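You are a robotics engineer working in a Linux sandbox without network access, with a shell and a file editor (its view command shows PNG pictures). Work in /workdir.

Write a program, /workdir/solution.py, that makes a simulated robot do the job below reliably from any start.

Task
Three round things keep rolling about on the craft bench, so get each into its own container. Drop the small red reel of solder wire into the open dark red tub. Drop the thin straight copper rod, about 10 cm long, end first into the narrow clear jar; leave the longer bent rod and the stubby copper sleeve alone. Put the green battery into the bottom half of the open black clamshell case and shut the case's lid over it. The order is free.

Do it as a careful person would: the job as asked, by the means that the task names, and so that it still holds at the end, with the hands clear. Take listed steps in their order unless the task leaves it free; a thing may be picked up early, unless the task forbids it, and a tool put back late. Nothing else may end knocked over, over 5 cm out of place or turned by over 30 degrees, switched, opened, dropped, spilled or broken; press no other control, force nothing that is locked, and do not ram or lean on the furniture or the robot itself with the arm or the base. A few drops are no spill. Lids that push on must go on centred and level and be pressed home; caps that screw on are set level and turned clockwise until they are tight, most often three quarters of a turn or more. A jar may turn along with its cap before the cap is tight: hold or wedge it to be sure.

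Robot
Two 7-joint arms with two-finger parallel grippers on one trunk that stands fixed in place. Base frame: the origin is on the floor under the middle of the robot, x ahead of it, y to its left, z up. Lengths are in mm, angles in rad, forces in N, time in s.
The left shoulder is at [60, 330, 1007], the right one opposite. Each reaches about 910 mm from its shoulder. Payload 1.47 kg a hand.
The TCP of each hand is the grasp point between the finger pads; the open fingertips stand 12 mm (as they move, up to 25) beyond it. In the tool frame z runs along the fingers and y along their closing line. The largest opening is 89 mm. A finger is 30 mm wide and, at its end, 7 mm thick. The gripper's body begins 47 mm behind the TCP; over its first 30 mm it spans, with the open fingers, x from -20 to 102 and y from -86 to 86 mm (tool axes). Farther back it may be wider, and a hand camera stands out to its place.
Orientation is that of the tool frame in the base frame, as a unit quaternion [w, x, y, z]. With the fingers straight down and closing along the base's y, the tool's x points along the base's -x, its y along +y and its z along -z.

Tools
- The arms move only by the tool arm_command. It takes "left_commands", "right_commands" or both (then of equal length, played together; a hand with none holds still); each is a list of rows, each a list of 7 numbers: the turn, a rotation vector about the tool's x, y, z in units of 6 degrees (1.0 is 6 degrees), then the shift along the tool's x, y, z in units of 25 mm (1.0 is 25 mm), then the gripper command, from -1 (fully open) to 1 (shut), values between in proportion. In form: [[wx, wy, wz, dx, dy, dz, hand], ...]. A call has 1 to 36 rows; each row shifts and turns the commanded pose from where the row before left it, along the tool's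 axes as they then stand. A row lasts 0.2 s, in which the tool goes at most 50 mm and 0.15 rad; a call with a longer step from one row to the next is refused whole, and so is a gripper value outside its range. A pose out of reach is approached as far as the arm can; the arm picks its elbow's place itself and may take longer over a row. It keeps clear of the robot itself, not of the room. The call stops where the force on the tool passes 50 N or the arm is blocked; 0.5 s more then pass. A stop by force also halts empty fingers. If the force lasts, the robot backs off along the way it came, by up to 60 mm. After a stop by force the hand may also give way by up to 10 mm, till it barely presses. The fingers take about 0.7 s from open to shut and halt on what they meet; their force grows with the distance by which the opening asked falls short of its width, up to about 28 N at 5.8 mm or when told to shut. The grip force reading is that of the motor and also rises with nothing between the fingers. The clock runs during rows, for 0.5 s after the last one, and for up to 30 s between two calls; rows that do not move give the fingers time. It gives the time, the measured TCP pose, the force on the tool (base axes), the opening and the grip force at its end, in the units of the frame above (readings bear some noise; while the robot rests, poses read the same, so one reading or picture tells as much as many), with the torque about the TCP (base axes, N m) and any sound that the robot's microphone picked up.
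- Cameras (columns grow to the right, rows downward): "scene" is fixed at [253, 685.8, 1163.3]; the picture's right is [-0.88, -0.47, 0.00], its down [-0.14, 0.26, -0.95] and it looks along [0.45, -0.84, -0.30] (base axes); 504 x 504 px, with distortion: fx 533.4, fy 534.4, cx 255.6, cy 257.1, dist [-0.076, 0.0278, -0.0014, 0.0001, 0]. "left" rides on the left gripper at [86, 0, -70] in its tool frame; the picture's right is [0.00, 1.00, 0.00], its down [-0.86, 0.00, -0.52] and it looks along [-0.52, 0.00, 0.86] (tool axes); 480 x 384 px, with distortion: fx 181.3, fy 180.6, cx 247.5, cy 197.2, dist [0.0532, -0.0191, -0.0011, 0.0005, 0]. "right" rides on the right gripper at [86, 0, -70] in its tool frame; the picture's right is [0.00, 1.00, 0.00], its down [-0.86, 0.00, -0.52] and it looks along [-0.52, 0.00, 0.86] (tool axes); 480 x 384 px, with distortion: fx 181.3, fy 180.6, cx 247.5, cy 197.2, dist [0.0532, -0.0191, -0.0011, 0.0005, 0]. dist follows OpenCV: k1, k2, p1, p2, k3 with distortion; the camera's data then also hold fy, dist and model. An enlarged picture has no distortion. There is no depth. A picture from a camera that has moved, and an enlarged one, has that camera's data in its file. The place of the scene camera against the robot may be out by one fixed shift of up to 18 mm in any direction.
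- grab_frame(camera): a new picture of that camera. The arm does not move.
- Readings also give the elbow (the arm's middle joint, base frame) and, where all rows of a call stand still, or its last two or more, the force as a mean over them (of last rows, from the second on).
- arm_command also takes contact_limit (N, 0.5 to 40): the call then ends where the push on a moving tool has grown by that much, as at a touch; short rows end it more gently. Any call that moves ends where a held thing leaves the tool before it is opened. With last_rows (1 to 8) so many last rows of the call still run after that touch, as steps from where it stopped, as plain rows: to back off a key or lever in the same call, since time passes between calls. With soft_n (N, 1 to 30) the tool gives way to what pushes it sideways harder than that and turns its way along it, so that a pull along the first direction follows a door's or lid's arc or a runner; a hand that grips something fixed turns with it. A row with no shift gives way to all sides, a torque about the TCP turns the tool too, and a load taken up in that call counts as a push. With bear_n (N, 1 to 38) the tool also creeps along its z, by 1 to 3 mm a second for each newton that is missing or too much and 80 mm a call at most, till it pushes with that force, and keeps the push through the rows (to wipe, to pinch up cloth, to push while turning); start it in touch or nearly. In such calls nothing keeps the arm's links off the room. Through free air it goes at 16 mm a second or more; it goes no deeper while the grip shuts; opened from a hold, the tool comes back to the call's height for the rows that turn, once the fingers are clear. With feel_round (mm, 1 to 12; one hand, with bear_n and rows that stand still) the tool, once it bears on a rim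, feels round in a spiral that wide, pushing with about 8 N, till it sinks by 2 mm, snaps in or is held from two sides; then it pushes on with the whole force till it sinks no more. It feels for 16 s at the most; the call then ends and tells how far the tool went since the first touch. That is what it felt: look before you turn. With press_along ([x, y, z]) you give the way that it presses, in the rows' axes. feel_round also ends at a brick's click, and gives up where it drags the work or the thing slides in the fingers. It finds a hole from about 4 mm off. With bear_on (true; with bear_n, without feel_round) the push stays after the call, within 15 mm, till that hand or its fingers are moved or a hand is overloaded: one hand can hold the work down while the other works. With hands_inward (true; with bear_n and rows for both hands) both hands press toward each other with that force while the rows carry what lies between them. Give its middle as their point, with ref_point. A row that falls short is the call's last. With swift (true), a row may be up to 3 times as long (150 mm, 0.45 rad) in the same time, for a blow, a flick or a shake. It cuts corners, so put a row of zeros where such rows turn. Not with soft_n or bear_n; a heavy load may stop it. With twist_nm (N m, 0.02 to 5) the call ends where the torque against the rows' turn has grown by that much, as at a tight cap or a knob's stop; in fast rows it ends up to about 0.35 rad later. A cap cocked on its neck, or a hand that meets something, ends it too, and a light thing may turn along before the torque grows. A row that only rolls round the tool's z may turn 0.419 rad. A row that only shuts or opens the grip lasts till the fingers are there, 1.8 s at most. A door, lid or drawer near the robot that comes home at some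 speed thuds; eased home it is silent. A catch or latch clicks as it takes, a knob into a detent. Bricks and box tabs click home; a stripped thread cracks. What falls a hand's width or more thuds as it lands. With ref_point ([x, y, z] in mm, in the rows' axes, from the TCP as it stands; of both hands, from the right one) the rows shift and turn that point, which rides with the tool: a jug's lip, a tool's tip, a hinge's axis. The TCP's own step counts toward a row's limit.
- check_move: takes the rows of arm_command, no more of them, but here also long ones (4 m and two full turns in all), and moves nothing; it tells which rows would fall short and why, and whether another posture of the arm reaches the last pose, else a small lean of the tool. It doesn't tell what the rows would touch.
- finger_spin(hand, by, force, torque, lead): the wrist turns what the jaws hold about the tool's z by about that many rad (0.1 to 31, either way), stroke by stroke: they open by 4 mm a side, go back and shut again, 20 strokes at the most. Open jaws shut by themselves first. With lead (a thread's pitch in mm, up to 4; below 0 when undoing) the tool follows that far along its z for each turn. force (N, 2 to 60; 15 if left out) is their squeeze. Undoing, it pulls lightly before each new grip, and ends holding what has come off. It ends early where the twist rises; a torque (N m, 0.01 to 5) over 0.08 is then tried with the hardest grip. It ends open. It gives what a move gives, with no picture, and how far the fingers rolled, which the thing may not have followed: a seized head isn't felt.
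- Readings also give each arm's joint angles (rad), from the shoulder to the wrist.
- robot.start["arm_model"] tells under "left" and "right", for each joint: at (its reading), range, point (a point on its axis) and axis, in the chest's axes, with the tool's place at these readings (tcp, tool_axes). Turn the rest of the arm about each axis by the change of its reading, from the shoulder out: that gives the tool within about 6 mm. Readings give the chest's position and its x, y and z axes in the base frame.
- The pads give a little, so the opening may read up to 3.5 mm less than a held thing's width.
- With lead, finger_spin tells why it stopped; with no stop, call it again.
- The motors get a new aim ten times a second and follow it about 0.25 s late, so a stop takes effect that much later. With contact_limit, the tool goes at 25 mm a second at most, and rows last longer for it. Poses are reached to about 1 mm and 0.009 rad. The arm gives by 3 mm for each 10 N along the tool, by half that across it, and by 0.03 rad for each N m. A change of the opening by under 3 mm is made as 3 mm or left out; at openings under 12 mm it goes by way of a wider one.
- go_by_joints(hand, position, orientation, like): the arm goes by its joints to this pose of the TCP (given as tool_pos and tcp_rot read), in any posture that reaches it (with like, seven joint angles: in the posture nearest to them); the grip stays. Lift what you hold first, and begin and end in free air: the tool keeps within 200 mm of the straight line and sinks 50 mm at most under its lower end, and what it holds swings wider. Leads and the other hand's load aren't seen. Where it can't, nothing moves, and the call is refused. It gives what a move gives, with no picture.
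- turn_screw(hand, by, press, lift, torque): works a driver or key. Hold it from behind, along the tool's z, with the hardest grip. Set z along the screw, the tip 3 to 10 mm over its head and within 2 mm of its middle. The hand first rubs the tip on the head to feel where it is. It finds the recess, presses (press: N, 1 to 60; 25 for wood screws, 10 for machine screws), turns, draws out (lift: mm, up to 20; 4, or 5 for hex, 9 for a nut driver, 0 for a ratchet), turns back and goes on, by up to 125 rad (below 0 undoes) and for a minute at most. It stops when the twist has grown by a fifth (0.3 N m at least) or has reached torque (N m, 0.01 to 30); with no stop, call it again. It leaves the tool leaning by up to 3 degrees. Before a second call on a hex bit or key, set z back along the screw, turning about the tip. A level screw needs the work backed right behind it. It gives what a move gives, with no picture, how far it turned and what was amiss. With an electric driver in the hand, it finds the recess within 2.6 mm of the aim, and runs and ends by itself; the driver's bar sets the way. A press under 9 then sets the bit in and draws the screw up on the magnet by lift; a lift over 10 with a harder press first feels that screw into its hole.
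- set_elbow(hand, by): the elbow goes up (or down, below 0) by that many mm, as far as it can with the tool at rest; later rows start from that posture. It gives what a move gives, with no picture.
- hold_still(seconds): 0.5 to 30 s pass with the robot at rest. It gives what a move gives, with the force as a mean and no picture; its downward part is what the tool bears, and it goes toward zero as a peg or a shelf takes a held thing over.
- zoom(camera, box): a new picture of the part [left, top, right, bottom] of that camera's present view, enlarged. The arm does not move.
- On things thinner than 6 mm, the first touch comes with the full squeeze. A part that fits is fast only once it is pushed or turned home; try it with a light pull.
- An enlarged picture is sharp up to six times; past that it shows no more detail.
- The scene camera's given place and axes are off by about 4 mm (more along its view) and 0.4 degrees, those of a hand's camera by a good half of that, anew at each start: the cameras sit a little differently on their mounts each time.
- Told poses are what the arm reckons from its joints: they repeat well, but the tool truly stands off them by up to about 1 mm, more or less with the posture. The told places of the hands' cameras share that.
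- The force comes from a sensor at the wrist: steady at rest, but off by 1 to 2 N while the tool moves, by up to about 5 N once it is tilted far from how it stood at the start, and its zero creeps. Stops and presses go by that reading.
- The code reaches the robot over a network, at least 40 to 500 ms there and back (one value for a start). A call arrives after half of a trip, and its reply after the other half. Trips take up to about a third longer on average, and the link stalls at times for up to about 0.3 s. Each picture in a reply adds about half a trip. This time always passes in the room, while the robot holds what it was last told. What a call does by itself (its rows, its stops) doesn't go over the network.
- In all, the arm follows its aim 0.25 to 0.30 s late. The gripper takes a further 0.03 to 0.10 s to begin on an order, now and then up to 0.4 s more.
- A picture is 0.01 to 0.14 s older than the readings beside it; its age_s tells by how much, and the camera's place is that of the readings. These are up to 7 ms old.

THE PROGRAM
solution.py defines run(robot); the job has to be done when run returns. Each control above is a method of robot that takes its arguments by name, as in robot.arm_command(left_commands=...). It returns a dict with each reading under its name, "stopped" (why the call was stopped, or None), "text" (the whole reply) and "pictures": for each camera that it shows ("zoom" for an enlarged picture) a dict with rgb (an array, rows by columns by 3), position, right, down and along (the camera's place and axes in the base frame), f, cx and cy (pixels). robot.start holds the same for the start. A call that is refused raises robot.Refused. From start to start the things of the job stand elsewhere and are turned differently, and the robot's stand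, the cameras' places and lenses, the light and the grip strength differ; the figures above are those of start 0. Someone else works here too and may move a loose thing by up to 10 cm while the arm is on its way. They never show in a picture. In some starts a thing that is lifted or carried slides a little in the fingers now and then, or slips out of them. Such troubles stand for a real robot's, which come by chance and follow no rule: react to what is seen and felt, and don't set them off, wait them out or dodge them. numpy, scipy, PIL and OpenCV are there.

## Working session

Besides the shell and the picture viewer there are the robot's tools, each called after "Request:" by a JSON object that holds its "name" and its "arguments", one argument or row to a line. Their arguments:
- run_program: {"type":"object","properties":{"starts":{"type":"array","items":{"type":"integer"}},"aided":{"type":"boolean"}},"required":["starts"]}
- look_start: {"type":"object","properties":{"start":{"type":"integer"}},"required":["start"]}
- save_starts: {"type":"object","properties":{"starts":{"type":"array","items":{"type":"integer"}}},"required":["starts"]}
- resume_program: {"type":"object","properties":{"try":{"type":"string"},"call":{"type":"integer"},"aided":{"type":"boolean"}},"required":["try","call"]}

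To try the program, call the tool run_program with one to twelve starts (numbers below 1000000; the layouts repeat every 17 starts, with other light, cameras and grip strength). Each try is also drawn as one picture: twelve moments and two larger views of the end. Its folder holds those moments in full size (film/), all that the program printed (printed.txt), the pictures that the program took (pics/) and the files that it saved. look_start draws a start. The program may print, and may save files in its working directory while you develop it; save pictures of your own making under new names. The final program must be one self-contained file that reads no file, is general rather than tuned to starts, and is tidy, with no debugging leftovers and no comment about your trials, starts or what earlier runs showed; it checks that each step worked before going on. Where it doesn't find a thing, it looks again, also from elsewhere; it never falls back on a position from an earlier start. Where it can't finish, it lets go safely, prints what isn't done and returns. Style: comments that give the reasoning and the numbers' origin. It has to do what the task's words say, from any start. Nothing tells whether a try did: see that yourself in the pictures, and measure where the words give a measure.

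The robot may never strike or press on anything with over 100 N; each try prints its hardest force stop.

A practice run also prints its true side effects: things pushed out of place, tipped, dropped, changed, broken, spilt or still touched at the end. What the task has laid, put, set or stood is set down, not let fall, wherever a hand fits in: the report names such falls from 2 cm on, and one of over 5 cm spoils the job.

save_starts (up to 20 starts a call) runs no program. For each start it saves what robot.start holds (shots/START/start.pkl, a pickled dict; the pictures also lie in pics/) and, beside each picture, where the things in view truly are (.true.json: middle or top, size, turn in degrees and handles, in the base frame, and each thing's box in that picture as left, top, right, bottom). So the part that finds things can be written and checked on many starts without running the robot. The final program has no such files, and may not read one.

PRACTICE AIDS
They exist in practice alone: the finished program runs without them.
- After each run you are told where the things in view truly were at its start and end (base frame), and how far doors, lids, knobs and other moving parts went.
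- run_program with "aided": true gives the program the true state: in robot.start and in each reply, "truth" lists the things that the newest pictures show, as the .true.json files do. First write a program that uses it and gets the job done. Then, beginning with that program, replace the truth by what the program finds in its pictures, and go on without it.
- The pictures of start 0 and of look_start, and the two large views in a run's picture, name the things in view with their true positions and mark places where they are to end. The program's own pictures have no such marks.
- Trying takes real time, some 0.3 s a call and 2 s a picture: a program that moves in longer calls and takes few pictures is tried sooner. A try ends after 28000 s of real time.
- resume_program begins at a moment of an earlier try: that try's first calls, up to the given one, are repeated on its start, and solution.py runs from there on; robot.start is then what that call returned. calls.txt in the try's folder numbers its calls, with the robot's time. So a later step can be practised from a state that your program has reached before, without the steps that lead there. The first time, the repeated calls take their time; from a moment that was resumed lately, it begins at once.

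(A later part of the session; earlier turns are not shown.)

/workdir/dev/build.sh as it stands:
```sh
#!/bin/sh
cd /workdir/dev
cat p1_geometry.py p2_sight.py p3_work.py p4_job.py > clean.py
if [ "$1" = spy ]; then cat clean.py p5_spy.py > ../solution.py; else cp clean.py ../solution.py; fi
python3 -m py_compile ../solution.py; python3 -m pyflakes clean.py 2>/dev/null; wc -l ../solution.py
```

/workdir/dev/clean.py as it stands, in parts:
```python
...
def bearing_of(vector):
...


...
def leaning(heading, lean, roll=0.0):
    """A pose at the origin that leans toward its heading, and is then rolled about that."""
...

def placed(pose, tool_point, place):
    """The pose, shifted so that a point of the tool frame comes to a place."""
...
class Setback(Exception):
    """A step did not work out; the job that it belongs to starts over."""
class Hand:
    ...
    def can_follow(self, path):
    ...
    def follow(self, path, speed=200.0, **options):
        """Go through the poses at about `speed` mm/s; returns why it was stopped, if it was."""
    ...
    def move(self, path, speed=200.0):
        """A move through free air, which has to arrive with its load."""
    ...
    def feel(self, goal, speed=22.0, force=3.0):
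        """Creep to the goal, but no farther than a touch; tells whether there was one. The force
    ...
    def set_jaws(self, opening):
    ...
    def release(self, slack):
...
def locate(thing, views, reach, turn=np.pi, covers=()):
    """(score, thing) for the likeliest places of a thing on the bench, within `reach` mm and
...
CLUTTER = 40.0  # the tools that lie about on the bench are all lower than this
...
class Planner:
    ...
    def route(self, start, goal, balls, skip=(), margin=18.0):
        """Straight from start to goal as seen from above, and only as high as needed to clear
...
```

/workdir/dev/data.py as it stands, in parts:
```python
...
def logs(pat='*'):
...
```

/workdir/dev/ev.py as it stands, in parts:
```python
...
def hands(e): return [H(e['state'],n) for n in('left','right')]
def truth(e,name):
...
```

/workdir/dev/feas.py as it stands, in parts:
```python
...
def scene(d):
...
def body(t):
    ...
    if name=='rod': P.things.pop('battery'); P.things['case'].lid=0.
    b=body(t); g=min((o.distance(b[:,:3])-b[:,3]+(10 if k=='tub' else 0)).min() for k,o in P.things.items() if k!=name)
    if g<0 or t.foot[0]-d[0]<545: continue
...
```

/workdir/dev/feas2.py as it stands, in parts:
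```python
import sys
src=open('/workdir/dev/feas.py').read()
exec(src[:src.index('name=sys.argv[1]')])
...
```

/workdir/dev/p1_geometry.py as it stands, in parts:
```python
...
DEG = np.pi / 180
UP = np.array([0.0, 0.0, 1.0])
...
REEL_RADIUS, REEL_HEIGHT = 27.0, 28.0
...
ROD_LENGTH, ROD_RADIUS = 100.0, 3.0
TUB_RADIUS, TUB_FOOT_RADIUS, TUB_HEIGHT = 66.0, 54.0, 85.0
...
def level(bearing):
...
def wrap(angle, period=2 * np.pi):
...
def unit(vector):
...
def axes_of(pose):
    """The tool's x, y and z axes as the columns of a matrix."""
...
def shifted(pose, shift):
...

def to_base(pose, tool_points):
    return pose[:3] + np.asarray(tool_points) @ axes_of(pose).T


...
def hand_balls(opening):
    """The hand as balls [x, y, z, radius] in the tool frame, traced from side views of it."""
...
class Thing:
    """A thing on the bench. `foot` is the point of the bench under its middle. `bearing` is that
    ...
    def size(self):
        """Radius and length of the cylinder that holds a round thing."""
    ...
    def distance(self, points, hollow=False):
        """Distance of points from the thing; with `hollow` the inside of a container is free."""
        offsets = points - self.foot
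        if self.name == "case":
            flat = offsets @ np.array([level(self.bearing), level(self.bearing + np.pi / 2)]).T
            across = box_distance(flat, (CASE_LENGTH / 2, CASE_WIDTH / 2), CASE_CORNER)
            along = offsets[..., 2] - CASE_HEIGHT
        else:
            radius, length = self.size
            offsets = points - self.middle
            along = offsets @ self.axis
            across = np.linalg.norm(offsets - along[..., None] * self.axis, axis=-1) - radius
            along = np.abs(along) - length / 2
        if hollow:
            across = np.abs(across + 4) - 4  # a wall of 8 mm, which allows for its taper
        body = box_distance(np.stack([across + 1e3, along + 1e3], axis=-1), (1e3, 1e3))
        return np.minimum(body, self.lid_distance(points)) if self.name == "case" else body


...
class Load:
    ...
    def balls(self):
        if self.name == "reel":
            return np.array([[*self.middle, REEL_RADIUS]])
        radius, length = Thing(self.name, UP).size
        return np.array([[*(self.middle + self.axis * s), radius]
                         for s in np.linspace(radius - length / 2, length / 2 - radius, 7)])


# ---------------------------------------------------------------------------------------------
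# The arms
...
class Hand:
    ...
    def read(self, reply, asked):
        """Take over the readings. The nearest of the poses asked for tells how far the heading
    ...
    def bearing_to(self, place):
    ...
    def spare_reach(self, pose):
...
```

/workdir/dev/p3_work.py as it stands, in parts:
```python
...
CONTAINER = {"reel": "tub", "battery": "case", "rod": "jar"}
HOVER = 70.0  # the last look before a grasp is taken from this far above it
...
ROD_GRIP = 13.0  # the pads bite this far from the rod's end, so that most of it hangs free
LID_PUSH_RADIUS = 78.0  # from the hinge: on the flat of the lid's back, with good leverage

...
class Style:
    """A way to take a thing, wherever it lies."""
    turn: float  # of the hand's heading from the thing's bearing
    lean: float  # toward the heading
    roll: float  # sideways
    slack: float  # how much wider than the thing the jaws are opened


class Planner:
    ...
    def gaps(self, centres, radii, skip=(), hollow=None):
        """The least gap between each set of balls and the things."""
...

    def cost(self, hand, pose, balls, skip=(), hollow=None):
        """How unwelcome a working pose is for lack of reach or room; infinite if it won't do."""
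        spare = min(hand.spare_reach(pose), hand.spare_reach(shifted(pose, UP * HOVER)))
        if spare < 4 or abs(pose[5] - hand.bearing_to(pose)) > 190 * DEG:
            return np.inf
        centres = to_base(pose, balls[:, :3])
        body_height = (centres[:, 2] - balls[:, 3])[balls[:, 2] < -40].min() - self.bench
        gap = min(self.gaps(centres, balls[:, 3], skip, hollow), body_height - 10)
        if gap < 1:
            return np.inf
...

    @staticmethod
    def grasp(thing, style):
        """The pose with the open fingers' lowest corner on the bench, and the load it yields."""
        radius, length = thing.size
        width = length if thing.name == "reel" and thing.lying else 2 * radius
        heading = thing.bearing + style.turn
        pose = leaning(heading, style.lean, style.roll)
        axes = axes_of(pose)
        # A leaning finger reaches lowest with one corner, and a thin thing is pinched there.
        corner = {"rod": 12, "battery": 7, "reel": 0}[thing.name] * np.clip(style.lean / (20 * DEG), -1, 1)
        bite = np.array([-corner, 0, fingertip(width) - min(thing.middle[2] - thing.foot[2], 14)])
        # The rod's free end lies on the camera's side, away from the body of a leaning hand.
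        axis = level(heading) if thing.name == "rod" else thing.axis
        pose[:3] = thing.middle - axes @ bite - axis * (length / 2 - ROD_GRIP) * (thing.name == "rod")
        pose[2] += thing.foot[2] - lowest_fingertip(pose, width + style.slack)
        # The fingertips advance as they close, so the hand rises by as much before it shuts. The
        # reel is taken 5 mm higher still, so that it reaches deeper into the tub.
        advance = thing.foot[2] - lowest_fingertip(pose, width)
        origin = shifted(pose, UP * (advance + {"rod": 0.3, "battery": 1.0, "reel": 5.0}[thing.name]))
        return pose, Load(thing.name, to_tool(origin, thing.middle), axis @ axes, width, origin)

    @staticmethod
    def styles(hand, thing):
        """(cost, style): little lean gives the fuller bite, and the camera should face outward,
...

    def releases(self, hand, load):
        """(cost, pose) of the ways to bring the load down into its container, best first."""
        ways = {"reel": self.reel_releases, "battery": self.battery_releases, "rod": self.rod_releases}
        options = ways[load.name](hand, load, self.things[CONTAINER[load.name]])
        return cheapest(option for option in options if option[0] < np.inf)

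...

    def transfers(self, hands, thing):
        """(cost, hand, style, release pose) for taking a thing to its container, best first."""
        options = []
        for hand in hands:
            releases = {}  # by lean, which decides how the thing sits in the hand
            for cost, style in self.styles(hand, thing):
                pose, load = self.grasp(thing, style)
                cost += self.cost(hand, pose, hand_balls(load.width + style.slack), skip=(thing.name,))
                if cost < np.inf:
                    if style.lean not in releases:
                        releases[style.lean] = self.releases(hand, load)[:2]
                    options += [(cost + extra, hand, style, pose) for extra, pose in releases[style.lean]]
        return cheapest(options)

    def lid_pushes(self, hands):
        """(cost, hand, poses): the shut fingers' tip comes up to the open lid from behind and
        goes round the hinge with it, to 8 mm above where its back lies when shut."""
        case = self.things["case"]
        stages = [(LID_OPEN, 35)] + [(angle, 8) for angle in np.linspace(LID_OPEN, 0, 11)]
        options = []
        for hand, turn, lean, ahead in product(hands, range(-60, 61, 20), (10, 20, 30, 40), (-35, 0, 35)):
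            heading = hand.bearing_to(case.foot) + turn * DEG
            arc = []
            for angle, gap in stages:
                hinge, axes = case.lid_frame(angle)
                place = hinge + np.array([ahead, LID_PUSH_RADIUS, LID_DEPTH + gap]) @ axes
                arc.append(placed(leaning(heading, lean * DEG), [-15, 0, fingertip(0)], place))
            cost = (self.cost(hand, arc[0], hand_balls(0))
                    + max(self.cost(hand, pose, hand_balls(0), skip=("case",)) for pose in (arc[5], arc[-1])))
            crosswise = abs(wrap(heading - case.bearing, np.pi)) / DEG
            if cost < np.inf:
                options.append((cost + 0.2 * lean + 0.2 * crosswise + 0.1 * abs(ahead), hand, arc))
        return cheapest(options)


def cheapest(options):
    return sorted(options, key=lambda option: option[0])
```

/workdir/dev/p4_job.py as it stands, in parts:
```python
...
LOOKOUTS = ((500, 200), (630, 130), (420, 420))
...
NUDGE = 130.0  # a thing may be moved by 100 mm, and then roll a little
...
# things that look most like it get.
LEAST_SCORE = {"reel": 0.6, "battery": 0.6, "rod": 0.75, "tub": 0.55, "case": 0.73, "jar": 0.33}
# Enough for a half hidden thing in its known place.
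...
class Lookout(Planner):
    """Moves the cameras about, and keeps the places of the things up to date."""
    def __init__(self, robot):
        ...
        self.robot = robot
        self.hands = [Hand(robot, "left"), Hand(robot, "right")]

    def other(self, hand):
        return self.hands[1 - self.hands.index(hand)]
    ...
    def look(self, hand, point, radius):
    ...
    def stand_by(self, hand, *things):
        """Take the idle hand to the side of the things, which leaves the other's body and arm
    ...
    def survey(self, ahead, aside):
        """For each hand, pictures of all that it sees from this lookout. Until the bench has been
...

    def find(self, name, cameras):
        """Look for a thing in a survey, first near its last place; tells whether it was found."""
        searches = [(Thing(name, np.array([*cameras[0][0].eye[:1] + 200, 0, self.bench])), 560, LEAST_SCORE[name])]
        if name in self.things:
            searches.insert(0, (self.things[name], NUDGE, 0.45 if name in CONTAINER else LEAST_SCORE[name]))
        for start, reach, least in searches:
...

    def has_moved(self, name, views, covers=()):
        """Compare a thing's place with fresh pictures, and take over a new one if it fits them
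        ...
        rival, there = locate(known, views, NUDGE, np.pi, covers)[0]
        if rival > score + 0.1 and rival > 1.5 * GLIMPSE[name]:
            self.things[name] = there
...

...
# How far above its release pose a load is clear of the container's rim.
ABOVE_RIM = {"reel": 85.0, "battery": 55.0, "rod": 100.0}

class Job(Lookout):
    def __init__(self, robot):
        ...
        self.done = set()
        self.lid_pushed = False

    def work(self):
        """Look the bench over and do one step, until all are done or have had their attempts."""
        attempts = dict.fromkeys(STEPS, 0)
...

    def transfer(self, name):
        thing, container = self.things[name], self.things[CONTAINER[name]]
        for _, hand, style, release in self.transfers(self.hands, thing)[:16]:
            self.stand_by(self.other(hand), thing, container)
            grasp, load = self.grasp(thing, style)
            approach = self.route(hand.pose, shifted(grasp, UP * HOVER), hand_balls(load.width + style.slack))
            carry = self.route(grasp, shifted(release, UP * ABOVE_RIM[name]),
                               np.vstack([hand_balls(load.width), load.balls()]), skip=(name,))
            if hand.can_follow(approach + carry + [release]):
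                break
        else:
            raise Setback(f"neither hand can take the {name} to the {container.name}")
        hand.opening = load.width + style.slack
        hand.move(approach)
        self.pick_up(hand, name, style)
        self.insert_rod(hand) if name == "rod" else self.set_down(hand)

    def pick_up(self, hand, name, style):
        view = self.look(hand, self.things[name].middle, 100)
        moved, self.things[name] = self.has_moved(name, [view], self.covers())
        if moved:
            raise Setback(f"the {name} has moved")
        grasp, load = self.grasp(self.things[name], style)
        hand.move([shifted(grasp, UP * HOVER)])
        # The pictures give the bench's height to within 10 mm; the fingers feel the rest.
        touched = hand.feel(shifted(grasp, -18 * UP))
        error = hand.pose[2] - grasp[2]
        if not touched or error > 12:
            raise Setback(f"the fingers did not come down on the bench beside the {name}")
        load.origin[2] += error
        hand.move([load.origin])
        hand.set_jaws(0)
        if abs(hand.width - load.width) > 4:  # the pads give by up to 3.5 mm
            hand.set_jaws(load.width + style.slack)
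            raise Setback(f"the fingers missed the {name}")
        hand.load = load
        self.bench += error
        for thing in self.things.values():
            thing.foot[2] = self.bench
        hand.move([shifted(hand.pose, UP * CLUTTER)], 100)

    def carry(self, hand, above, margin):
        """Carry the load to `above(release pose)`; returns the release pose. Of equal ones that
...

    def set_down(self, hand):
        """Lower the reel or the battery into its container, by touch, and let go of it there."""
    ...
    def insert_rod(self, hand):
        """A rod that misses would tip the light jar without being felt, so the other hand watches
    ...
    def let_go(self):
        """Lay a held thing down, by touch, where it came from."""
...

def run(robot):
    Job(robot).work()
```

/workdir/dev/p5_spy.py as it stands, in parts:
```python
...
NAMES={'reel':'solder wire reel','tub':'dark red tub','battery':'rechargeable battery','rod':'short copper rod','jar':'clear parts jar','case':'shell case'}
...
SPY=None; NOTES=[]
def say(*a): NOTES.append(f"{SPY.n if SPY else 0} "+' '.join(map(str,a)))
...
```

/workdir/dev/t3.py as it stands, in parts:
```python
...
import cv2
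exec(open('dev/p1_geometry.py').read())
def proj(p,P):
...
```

```bash
cd /workdir; python3 - <<'E'
p='dev/p1_geometry.py'; s=open(p).read()
s=s.replace('''def to_base(pose, tool_points):''','''def drawn_back(pose, height):
    """The pose, moved back along its fingers until it is that much higher."""
    fingers = axes_of(pose)[:, 2]
    return shifted(pose, fingers * height / fingers[2])


def to_base(pose, tool_points):''')
s=s.replace('''            along = offsets @ self.axis
            across = np.linalg.norm(offsets - along[..., None] * self.axis, axis=-1) - radius
''','''            along = offsets @ self.axis
            if self.name == "tub":
                radius = np.interp(along, (-length / 2, length / 2), (TUB_FOOT_RADIUS, radius))
            across = np.linalg.norm(offsets - along[..., None] * self.axis, axis=-1) - radius
''')
s=s.replace('''        if self.name == "reel":
            return np.array([[*self.middle, REEL_RADIUS]])
        radius, length = Thing(self.name, UP).size
''','''        radius, length = Thing(self.name, UP).size
        if self.name == "reel":
            spoke = unit(np.cross(self.axis, [1, 0, 0])) * (radius - length / 2)
            spokes = Rotation.from_rotvec(np.outer(np.arange(0, 360, 60) * DEG, self.axis)).apply(spoke)
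            return np.column_stack([self.middle + spokes, np.full(6, length / 2 + 3)])
''')
open(p,'w').write(s)

p='dev/p3_work.py'; s=open(p).read()
s=s.replace('''LID_PUSH_RADIUS =''','''GIVE = 18.0  # how far a finger may ease the light tub or case aside to get at a thing beside it
LID_PUSH_RADIUS =''')
s=s.replace('''    slack: float  # how much wider than the thing the jaws are opened
''','''    slack: float  # how much wider than the thing the jaws are opened
    shift: float  # of the bite from the thing's middle, toward the heading
''')
a=s.index('    def cost('); b=s.index('    @staticmethod\n    def grasp')
s=s[:a]+'''    def cost(self, hand, pose, balls, skip=(), hollow=None, give=0.0):
        """How unwelcome a working pose is for lack of reach or room; infinite if it won't do."""
        spare = min(hand.spare_reach(pose), hand.spare_reach(shifted(pose, UP * HOVER)))
        if spare < 4 or abs(pose[5] - hand.bearing_to(pose)) > 190 * DEG:
            return np.inf
        centres = to_base(pose, balls[:, :3])
        body_height = (centres[:, 2] - balls[:, 3])[balls[:, 2] < -40].min() - self.bench
        gap = min(self.gaps(centres, balls[:, 3], skip, hollow), body_height - 10)
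        # Neither the bench nor the tippy jar gives way.
        if gap < 1 and (gap < 1 - give or body_height < 11
                        or self.gaps(centres, balls[:, 3], (*skip, "tub", "case")) < 1):
            return np.inf
        return 0.5 * max(0, 30 - spare) + 0.15 * max(0, 16 - gap) ** 2

    def grasp_cost(self, hand, thing, style, give=0.0):
        """The cost of a grasp, or of the way to it along the fingers if that is more."""
        pose, load = self.grasp(thing, style)
        balls, worst = hand_balls(load.width + style.slack), 0.0
        for height in (0, HOVER / 2, HOVER):
            if worst < np.inf:
                worst = max(worst, self.cost(hand, drawn_back(pose, height), balls, (thing.name,), give=give))
        return worst

'''+s[b:]
s=s.replace('''pose[:3] = thing.middle - axes @ bite - axis * (length / 2 - ROD_GRIP) * (thing.name == "rod")''','''pose[:3] = thing.middle - axes @ bite + level(heading) * style.shift''')
a=s.index('    @staticmethod\n    def styles'); b=s.index('    def releases(')
s=s[:a]+'''    @staticmethod
    def styles(hand, thing, cramped=False):
        """(cost, style): little lean gives the fuller bite, and the camera should face outward,
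        where it sees the work and the wrist is far from its stops. Jaws that leave 12 mm a side
        allow for three times the camera's error; half of that has to do where room is short. With
        more roll than these, the upper finger would pass over the thing."""
        outward = hand.bearing_to(thing.foot) - thing.bearing
        if thing.lying:
            first = np.pi / 2 if thing.name == "reel" else 0.0
            turns = [outward + wrap(first + half - outward) for half in (0, np.pi)]
        else:
            turns = outward + np.arange(-90, 91, 30) * DEG
        leans, slacks = (-20, -10, 0, 10, 17, 24, 31, 38, 45), (24, 13)
        rolls = (-20, -10, 0, 10, 20) if thing.name == "battery" else (0,)
        shifts = (ROD_GRIP - ROD_LENGTH / 2 if thing.name == "rod" else 0.0,)
        if cramped:
            leans, slacks, rolls = range(-45, 61, 15), (13,), (-10, 0, 10) if thing.name == "rod" else (-20, 0, 20)
            shifts = np.linspace(-1, 1, 5) * (thing.size[1] / 2 - 7) if thing.name != "reel" else shifts
        for turn, lean, roll, slack, shift in product(turns, leans, rolls, slacks, shifts):
            cost = 0.4 * abs(lean) + 0.5 * abs(roll) + 0.1 * abs(turn - outward) / DEG + 2 * (24 - slack)
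            yield cost, Style(turn, lean * DEG, roll * DEG, slack, shift)

'''+s[b:]
a=s.index('    def transfers('); b=s.index('    def lid_pushes(')
s=s[:a]+'''    def transfers(self, hands, thing):
        """(cost, hand, style, release pose) for taking a thing to its container, best first."""
        options = []
        for hand in hands:
            releases = {}  # by lean, which decides how the thing sits in the hand
            for cost, style in self.styles(hand, thing):
                cost += self.grasp_cost(hand, thing, style)
                if cost < np.inf:
                    if style.lean not in releases:
                        releases[style.lean] = self.releases(hand, self.grasp(thing, style)[1])[:2]
                    options += [(cost + extra, hand, style, pose) for extra, pose in releases[style.lean]]
        return cheapest(options)

    def rescues(self, hands, thing, home):
        """The same for a thing that has come to lie too close to a container: it is taken any way
        there is room for and laid at `home`, turned as far toward that bearing as the hand can."""
        turn = wrap(home.bearing - thing.bearing, np.pi)
        places = [replace(thing, foot=np.array([*home.foot[:2], self.bench]), bearing=thing.bearing + share * turn)
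                  for share in (1, 0.5, 0)]
        places = [(ways[0][0], place) for place in places for ways in [self.transfers(hands, place)] if ways]
        options = []
        for hand in hands:
            for cost, style in self.styles(hand, thing, cramped=True):
                cost += self.grasp_cost(hand, thing, style, GIVE)
                for onward, place in places if cost < np.inf else ():
                    load = self.grasp(place, style)[1]
                    balls = np.vstack([hand_balls(load.width + style.slack), load.balls()])
                    extra = onward / 2 + self.cost(hand, load.origin, balls, (thing.name,))
                    options.append((cost + extra, hand, style, load.origin))
        return cheapest(options)

'''+s[b:]
s=s.replace('''        options = ways[load.name](hand, load, self.things[CONTAINER[load.name]])
        return cheapest(option for option in options if option[0] < np.inf)''','''        return cheapest(ways[load.name](hand, load, self.things[CONTAINER[load.name]]))''')
s=s.replace('''            if cost < np.inf:
                options.append((cost + 0.2 * lean + 0.2 * crosswise + 0.1 * abs(ahead), hand, arc))''','''            options.append((cost + 0.2 * lean + 0.2 * crosswise + 0.1 * abs(ahead), hand, arc))''')
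s=s.replace('''    return sorted(options, key=lambda option: option[0])''','''    """The options that will do, by their cost, which is their first item."""
    return sorted((option for option in options if option[0] < np.inf), key=lambda option: option[0])''')
open(p,'w').write(s)
E
dev/build.sh spy
python3 - <<'E'
s=open('/workdir/dev/feas.py').read()
a=s.index("    b=body(t)")
s=s[:a]+'''    home=scene(d).things[name]; goal=t.foot.copy()
    # slide toward the goal until it touches something
    for share in np.linspace(0,1,50):
        u=replace(t,foot=home.foot+share*(goal-home.foot),bearing=t.bearing*share)
        b=body(u); g=min((o.distance(b[:,:3])-b[:,3]).min() for k,o in P.things.items() if k!=name)
        if g<0: break
        last=u; gap=g
    t=P.things[name]=last
    if t.foot[0]-d[0]<545: continue
    n+=1; o=P.transfers(hands,t)
    if not o:
        t0=time.time(); o=P.rescues(hands,t,home); bad.append(bool(o))
        if o:
            c,h,st,rest=o[0]; g,l=P.grasp(t,st); b=hand_balls(l.width+st.slack); G=P.gaps(to_base(g,b[:,:3]),b[:,3],(name,))
        print(d[:2],t.foot[:2]-d[:2],round(t.bearing/DEG),'gap',round(gap),o and (round(c),h.name,round(st.turn/DEG),round(st.lean/DEG),round(st.roll/DEG),st.shift,'room',round(G)),round(time.time()-t0,1))
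print(name,'infeasible',len(bad),'even rescued',len(bad)-sum(bad),'of',N)
'''
open('/workdir/dev/feas.py','w').write(s)
E
python3 dev/feas.py rod 100 > /tmp/rod.txt 2>&1 & python3 dev/feas.py battery 100; python3 dev/feas.py reel 60; wait; cat /tmp/rod.txt
```

```text
1281 ../solution.py
[  0. 100.] [692.8 107.7] -57 gap 1 (203, 'left', 0, -15, 20, np.float64(18.0), 'room', -16) 2.6
[ 50. 100.] [672.3 114. ] -63 gap 15 (117, 'left', 0, 45, 20, np.float64(-18.0), 'room', -3) 2.5
[0. 0.] [674.2 140.1] 77 gap 0 (135, 'right', 0, 45, -20, np.float64(-18.0), 'room', -7) 2.6
[50. 50.] [707.4  87. ] -7 gap 5 (111, 'left', 0, 45, 20, np.float64(-18.0), 'room', -2) 2.1
[50. 50.] [686.7  97.7] 2 gap 1 (64, 'left', 0, 30, 0, np.float64(-18.0), 'room', 5) 2.6
[ 50. 100.] [683.9 122.6] -68 gap 0 (238, 'left', 0, 60, 20, np.float64(-18.0), 'room', -17) 2.0
[  0. 100.] [675.2 156.7] -79 gap 0 (156, 'left', 0, 45, 20, np.float64(-18.0), 'room', -9) 2.7
[  0. 100.] [665.1 123.5] 39 gap 1 (40, 'left', 0, 15, 0, np.float64(-18.0), 'room', 15) 3.0
[  0. -50.] [667.8 128.7] -77 gap 13 (119, 'right', 180, 45, -20, np.float64(-18.0), 'room', -3) 3.5
[0. 0.] [706.1  85.2] -63 gap 3 (91, 'right', 180, 15, -20, np.float64(-18.0), 'room', 0) 2.7
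[0. 0.] [688.5  98.9] -56 gap 9 (132, 'right', 0, -30, 20, np.float64(18.0), 'room', -5) 2.5
[  0. 100.] [664.4 133.5] -18 gap 1 (44, 'left', 0, 15, 0, np.float64(-18.0), 'room', 9) 2.8
[ 0. 50.] [668.5 125.4] -18 gap 0 (52, 'left', 0, 30, 0, np.float64(-18.0), 'room', 7) 2.7
battery infeasible 13 even rescued 0 of 100
reel infeasible 0 even rescued 0 of 60
[50. 50.] [673.5  66.6] -87 gap 21 (48, 'left', 0, 15, 0, np.float64(43.0), 'room', 15) 2.0
[  0. 100.] [736.  -19.2] 34 gap 0 (43, 'left', 0, 15, -10, np.float64(0.0), 'room', 18) 3.0
[  0. -50.] [763.3 -21. ] -90 gap 2 (56, 'right', 180, 0, -10, np.float64(-21.5), 'room', 7) 2.4
[  0. 100.] [755.9  31.3] -52 gap 0 (51, 'left', 0, 0, 10, np.float64(-21.5), 'room', 6) 2.1
[ 50. 100.] [742.3  39. ] -63 gap 14 (51, 'left', 0, 15, 10, np.float64(0.0), 'room', 9) 1.4
[50.  0.] [730.3 -43.1] 64 gap 3 (59, 'right', 0, 15, -10, np.float64(21.5), 'room', 19) 1.9
[ 50. 100.] [755.6  48.3] -70 gap 0 (80, 'left', 0, 15, 10, np.float64(0.0), 'room', 1) 1.4
[50.  0.] [684.9 109.3] -49 gap 11 (73, 'left', 0, 45, 10, np.float64(-43.0), 'room', 4) 2.0
[ 50. -50.] [724. -13.] 58 gap 24 (41, 'right', 0, 15, -10, np.float64(-21.5), 'room', 19) 1.7
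[  0. 100.] [727.9  64. ] -58 gap 2 (49, 'left', 0, 0, 10, np.float64(21.5), 'room', 7) 1.9
[0. 0.] [694.  -82.9] 16 gap 8 (139, 'right', 0, 45, -10, np.float64(-43.0), 'room', -8) 2.7
[50.  0.] [711.3  90.7] -54 gap 1 (147, 'left', 0, 15, 10, np.float64(43.0), 'room', -7) 1.8
[ 50. 100.] [717.4  53.5] -77 gap 3 (42, 'left', 0, 0, 10, np.float64(0.0), 'room', 12) 1.4
[  0. -50.] [734.3  51.3] -72 gap 0 (50, 'right', 0, 0, 10, np.float64(0.0), 'room', 12) 2.6
[50.  0.] [738.2 -10.7] 44 gap 0 (44, 'right', 0, 15, -10, np.float64(-43.0), 'room', 10) 2.0
[0. 0.] [772.1  10.4] -60 gap 1 (63, 'left', 0, 15, 10, np.float64(-43.0), 'room', 4) 2.1
[0. 0.] [758.5  23.9] -56 gap 4 (55, 'left', 0, 15, 10, np.float64(-21.5), 'room', 6) 2.4
[  0. 100.] [736.7  60.4] -19 gap 3 (84, 'left', 0, 60, 10, np.float64(-43.0), 'room', 9) 2.3
[50.  0.] [679.4 -67.2] 41 gap 20 (66, 'right', 0, 30, -10, np.float64(43.0), 'room', 4) 2.1
[50.  0.] [708.7  93.3] -52 gap 2 (147, 'left', 0, 15, 10, np.float64(43.0), 'room', -7) 1.9
rod infeasible 20 even rescued 0 of 100
```

```bash
cd /workdir; python3 - <<'E'
p='dev/p3_work.py'; s=open(p).read()
a=s.index('    def grasp_cost('); b=s.index('    @staticmethod\n    def grasp(')
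s=s[:a]+'''    def grasp_cost(self, hand, thing, style, give=0.0):
        """The cost of a grasp, or of the way to it along the fingers if that is more."""
        pose, load = self.grasp(thing, style)
        balls, worst = hand_balls(load.width + style.slack), 0.0
        for share in (0, 0.5, 1):
            if worst < np.inf:
                worst = max(worst, self.cost(hand, drawn_back(pose, share * HOVER), balls, (thing.name,),
                                             give=(1 - share) * give))
        return worst

'''+s[b:]
open(p,'w').write(s)

p='dev/p4_job.py'; s=open(p).read()
s=s.replace('"rod": 0.75, "tub": 0.55, "case": 0.73, "jar": 0.33}','"rod": 0.8, "tub": 0.55, "case": 0.62, "jar": 0.33}')
s=s.replace('''        self.hands = [Hand(robot, "left"), Hand(robot, "right")]
''','''        self.hands = [Hand(robot, "left"), Hand(robot, "right")]
        self.homes = {}  # the things as they were first seen
''')
a=s.index('    def find(self'); b=s.index('    def has_moved(')
s=s[:a]+'''    def sightings(self, start, reach, cameras):
        """For each likely place of a thing, the likeliest first, how each camera sees it there."""
        name = start.name
        if name == "jar":
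            # Glass is too faint for one wide picture: both together name the likely places, and
            # close-ups decide.
            return ([locate(jar, [self.look(hand, jar.middle, 70)], 12)[0] for hand in self.hands]
                    for _, jar in locate(start, cameras[0] + cameras[1], reach)[:3])
        # One camera alone may take the case's lid for its bottom, so the two are weighed together.
        covers = self.covers() if name in CONTAINER else ()
        postures = {"reel": (False, True)}.get(name, (name in CONTAINER,))
        likely = [locate(replace(start, lying=lying), views, reach, covers=covers)[0][1]
                  for lying, views in product(postures, cameras)]
        return sorted(([locate(thing, views, 12, 12 * DEG, covers)[0] for views in cameras] for thing in likely),
                      key=lambda fits: -sum(score for score, _ in fits))

    def find(self, name, cameras):
        """Look for a thing all over a survey and then, in case that it is half hidden, more
        leniently near its last place; tells whether it was found."""
        searches = [(Thing(name, np.array([*cameras[0][0].eye[:1] + 200, 0, self.bench])), 560, LEAST_SCORE[name])]
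        if name in self.things:
            searches.append((self.things[name], NUDGE, min(LEAST_SCORE[name], 0.45) if name != "case" else 0.62))
        for start, reach, least in searches:
            for fits in self.sightings(start, reach, cameras):
                score, best = max(fits, key=lambda fit: fit[0])
                if score >= least:
                    # The cameras' errors are independent, so their mean is better than either.
                    feet = [thing.foot for good, thing in fits if good >= 0.8 * score]
                    self.things[name] = replace(best, foot=np.mean(feet, axis=0))
                    self.homes.setdefault(name, replace(best))
                    return True
        return False

'''+s[b:]
s=s.replace('''        if name in self.things:
            searches.append((self.things[name], NUDGE, min(LEAST_SCORE[name], 0.45) if name != "case" else 0.62))''','''        if name in self.things:
            searches.append((self.things[name], NUDGE, 0.45 if name in CONTAINER else LEAST_SCORE[name]))''')
s=s.replace('if rival > score + 0.1 and','if rival > score + 0.15 and')
a=s.index('    def transfer(self'); b=s.index('    def carry(self')
s=s[:a]+'''    def transfer(self, name):
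        thing = self.things[name]
        direct = self.approach(thing, self.transfers(self.hands, thing))
        way = direct or self.approach(thing, self.rescues(self.hands, thing, self.homes[name]))
        if not way:
            raise Setback(f"neither hand can get at the {name}")
        hand, style, goal = way
        self.pick_up(hand, name, style)
        try:
            if not direct:
                hand.load.origin = goal
                self.let_go()
            elif name == "rod":
                self.insert_rod(hand)
            else:
                self.set_down(hand)
        finally:
            if name in self.things and not hand.load:
                self.things[name].foot[:2] = hand.pose[:2]  # where to look for it next

    def approach(self, thing, options):
        """Bring a hand up to the thing for the first option that check_move confirms all the way
        to its goal, and return that option's hand, style and goal."""
        for _, hand, style, goal in options[:16]:
            self.stand_by(self.other(hand), thing, self.things[CONTAINER[thing.name]])
            grasp, load = self.grasp(thing, style)
            path = self.route(hand.pose, drawn_back(grasp, HOVER), hand_balls(load.width + style.slack))
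            carry = self.route(drawn_back(grasp, CLUTTER), shifted(goal, UP * ABOVE_RIM[thing.name]),
                               np.vstack([hand_balls(load.width), load.balls()]), skip=(thing.name,))
            if hand.can_follow([*path, grasp, *carry, goal]):
                hand.opening = load.width + style.slack
                hand.move(path)
                return hand, style, goal
        return None

    def pick_up(self, hand, name, style):
        view = self.look(hand, self.things[name].middle, 100)
        moved, self.things[name] = self.has_moved(name, [view], self.covers())
        if moved:
            raise Setback(f"the {name} has moved")
        grasp, load = self.grasp(self.things[name], style)
        hand.move([drawn_back(grasp, HOVER)])
        # The pictures give the bench's height to within 10 mm; the fingers feel the rest.
        touched = hand.feel(drawn_back(grasp, -18))
        error = hand.pose[2] - grasp[2]
        if touched and error < 12:
            load.origin[2] += error
            hand.move([load.origin])
            hand.set_jaws(0)
            if abs(hand.width - load.width) < 4:  # the pads give by up to 3.5 mm
                hand.load = load
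                self.felt_bench(self.bench + error)
                return hand.move([drawn_back(hand.pose, CLUTTER)], 100)
            hand.set_jaws(load.width + style.slack)
        hand.move([drawn_back(hand.pose, CLUTTER)], 100)
        raise Setback(f"the fingers missed the {name}")

    def felt_bench(self, height):
        """The lowest touch so far is the bench; higher ones were on something that lies on it."""
        self.bench = self.lowest_touch = min(self.lowest_touch, height)
        for thing in self.things.values():
            thing.foot[2] = self.bench

'''+s[b:]
s=s.replace('''        self.lid_pushed = False

''','''        self.lid_pushed = False
        self.lowest_touch = np.inf

''')
s=s.replace('ABOVE_RIM = {"reel": 85.0, "battery": 55.0, "rod": 100.0}','ABOVE_RIM = {"reel": 75.0, "battery": 43.0, "rod": 100.0}')
open(p,'w').write(s)
E
dev/build.sh spy
cat > dev/t13.py <<'E'
exec(open('/workdir/dev/ev.py').read())
exec(open('/workdir/dev/clean.py').read())
import collections
L=Lookout.__new__(Lookout); L.bench=724.5
names=sys.argv[2].split(',')
for name,log in logs(sys.argv[1]):
    es=[e for e in log if 'survey' in e['tag']]
    for k in range(0,min(len(es),8),4):
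        cams=[[view(e,[700,0,725]) for e in es[k+j:k+j+2]] for j in (0,2)]
        L.things={}; L.homes={}
        for n in names:
            T=truth(es[k+3],n); t0=time.time()
            r=L.sightings(Thing(n,np.array([700,0,724.5])),560,cams)
            print(name,es[k]['n'],n,[([round(s,2) for s,_ in f],int(np.linalg.norm((f[0][1].foot-T.foot)[:2])),int(wrap(f[0][1].bearing-T.bearing)/DEG)) for f in r],round(time.time()-t0,1))
E
python3 dev/t13.py '011*' case > /tmp/a.txt & python3 dev/t13.py '012_start1[01][01]' case; wait; cat /tmp/a.txt
```

```text
1312 ../solution.py
012_start100 3 case [([0.53, 0.77], 3, 0), ([0.68, 0.4], 4, -180)] 2.4
012_start100 36 case [([0.54, 0.77], 2, 0), ([0.68, 0.4], 7, -179)] 2.3
012_start101 3 case [([0.77, 0.71], 4, 0), ([0.77, 0.7], 4, 0)] 1.6
012_start101 36 case [([0.76, 0.68], 3, 0), ([0.76, 0.68], 3, 0)] 1.4
012_start110 3 case [([0.59, 0.86], 6, 0), ([0.68, 0.39], 7, 179)] 2.2
012_start110 36 case [([0.59, 0.86], 6, 0), ([0.68, 0.4], 6, -180)] 2.2
012_start111 3 case [([0.45, 0.76], 3, 0), ([0.54, 0.5], 8, 179)] 1.9
012_start111 27 case [([0.44, 0.75], 3, 0), ([0.54, 0.5], 8, -178)] 1.9
011_start12 3 case [([0.73, 0.89], 3, -1), ([0.73, 0.89], 2, -1)] 2.6
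011_start12 36 case [([0.72, 0.89], 3, -1), ([0.72, 0.88], 2, -2)] 2.4
011_start3 3 case [([0.57, 0.9], 1, 0), ([0.71, 0.39], 4, 179)] 1.9
011_start3 36 case [([0.56, 0.91], 1, 0), ([0.7, 0.39], 4, 179)] 2.0
011_start6 3 case [([0.58, 0.92], 2, 0), ([0.7, 0.41], 1, -179)] 2.4
011_start6 36 case [([0.58, 0.91], 2, 0), ([0.69, 0.41], 1, 179)] 2.5
011_start7 3 case [([0.46, 0.82], 1, 0), ([0.63, 0.45], 3, 179)] 1.3
011_start7 36 case [([0.46, 0.84], 1, 0), ([0.62, 0.46], 5, 176)] 1.4
```

```bash
cd /workdir; cat > dev/p6_sabotage.py <<'E'


# dev only: puts things into awkward places before their turn (uses the truth for the set-up alone)
_transfer=Job.transfer
RNG=None; DONE=set()
def body(t):
    rad,L=t.size
    if t.name=='reel': return np.array([[*t.middle,27.]])
    return np.array([[*(t.middle+t.axis*s),rad] for s in np.linspace(rad-L/2,L/2-rad,9)])
def awkward(self,name):
    home=self.things[name]
    for _ in range(200):
        goal=home.foot+level(RNG.uniform(0,2*np.pi))*RNG.uniform(60,100); turn=RNG.uniform(-np.pi/2,np.pi/2)
        for share in np.linspace(0,1,50):
            u=replace(home,foot=home.foot+share*(goal-home.foot),bearing=home.bearing+turn*share)
            b=body(u); g=min((o.distance(b[:,:3])-b[:,3]).min() for k,o in self.things.items() if k!=name)
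            if g<2: break
            last=u; gap=g
        if gap<25 and not self.transfers(self.hands,last): return last
def transfer(self,name):
    global RNG
    if RNG is None: RNG=np.random.default_rng(int(SPY.start['pictures']['left']['rgb'].sum()))
    if name in('battery','rod') and name not in DONE:
        DONE.add(name); home=self.things[name]; T=awkward(self,name); tub0=np.array(SPY.truth[NAMES['tub']]['centre'])
        opts=[(c,h,s,self.grasp(T,s)[1].origin) for c,h,s,_ in self.rescues(self.hands,T,home)]
        opts=[o for o in opts if self.grasp_cost(o[1],home,o[2])<np.inf]
        way=self.approach(home,opts)
        print('SABOTAGE',name,np.round(T.foot[:2]),round(T.bearing/DEG),bool(way))
        if way:
            hand,style,goal=way; self.pick_up(hand,name,style)
            goal=self.grasp(replace(T,foot=np.array([*T.foot[:2],self.bench])),style)[1].origin
            hand.move(self.route(hand.pose,drawn_back(goal,70),hand.balls(),(name,)),100); hand.follow([shifted(goal,UP*1.5)],25)
            hand.release(6); hand.follow([drawn_back(hand.pose,70)],60)
            self.survey(*LOOKOUTS[0]); d=(tub0-SPY.truth[NAMES['tub']]['centre'])*[1,1,0]
            if np.linalg.norm(d)>3:
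                hand=self.hands[0]; hand.opening=0; c=np.array([*SPY.truth[NAMES['tub']]['centre'][:2],self.bench])
                p=placed(leaning(bearing_of(d)+(np.pi if d[0]<0 else 0),0),[0,0,25],c+UP*60)
                hand.move(self.route(hand.pose,shifted(p,UP*50),hand.balls())); hand.follow([p,shifted(p,unit(d)*(np.linalg.norm(d)+45)),p,shifted(p,UP*60)],40)
                self.survey(*LOOKOUTS[0])
            print('   now',SPY.truth[NAMES[name]]['centre'],SPY.truth[NAMES[name]]['yaw'],'tub',SPY.truth[NAMES['tub']]['centre'],'nudged',np.round(-d[:2]),'call',SPY.n); say('SABOTAGED')
            return
    _transfer(self,name)
Job.transfer=transfer
_approach=Job.approach
def approach(self,thing,options):
    w=_approach(self,thing,options)
    say(' approach',thing.name,len(options),w and (w[0].name,[round(x/DEG) for x in(w[1].turn,w[1].lean,w[1].roll)],w[1].slack,round(w[1].shift))); return w
Job.approach=approach
E
cat > dev/build.sh <<'E'
#!/bin/sh
cd /workdir/dev
cat p1_geometry.py p2_sight.py p3_work.py p4_job.py > clean.py
case "$1" in
spy) cat clean.py p5_spy.py > ../solution.py;;
sab) cat clean.py p5_spy.py p6_sabotage.py > ../solution.py;;
*) cp clean.py ../solution.py;;
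esac
python3 -m py_compile ../solution.py; python3 -m pyflakes clean.py 2>/dev/null; wc -l ../solution.py
E
python3 - <<'E'
p='/workdir/dev/p6_sabotage.py'; s=open(p).read(); a=s.index('_approach=Job.approach'); tail=s[a:]; open(p,'w').write(s[:a])
p='/workdir/dev/p5_spy.py'; s=open(p).read(); s=s.replace('def run(robot):',tail+'def run(robot):'); open(p,'w').write(s)
E
dev/build.sh sab
```

```text
1360 ../solution.py
```

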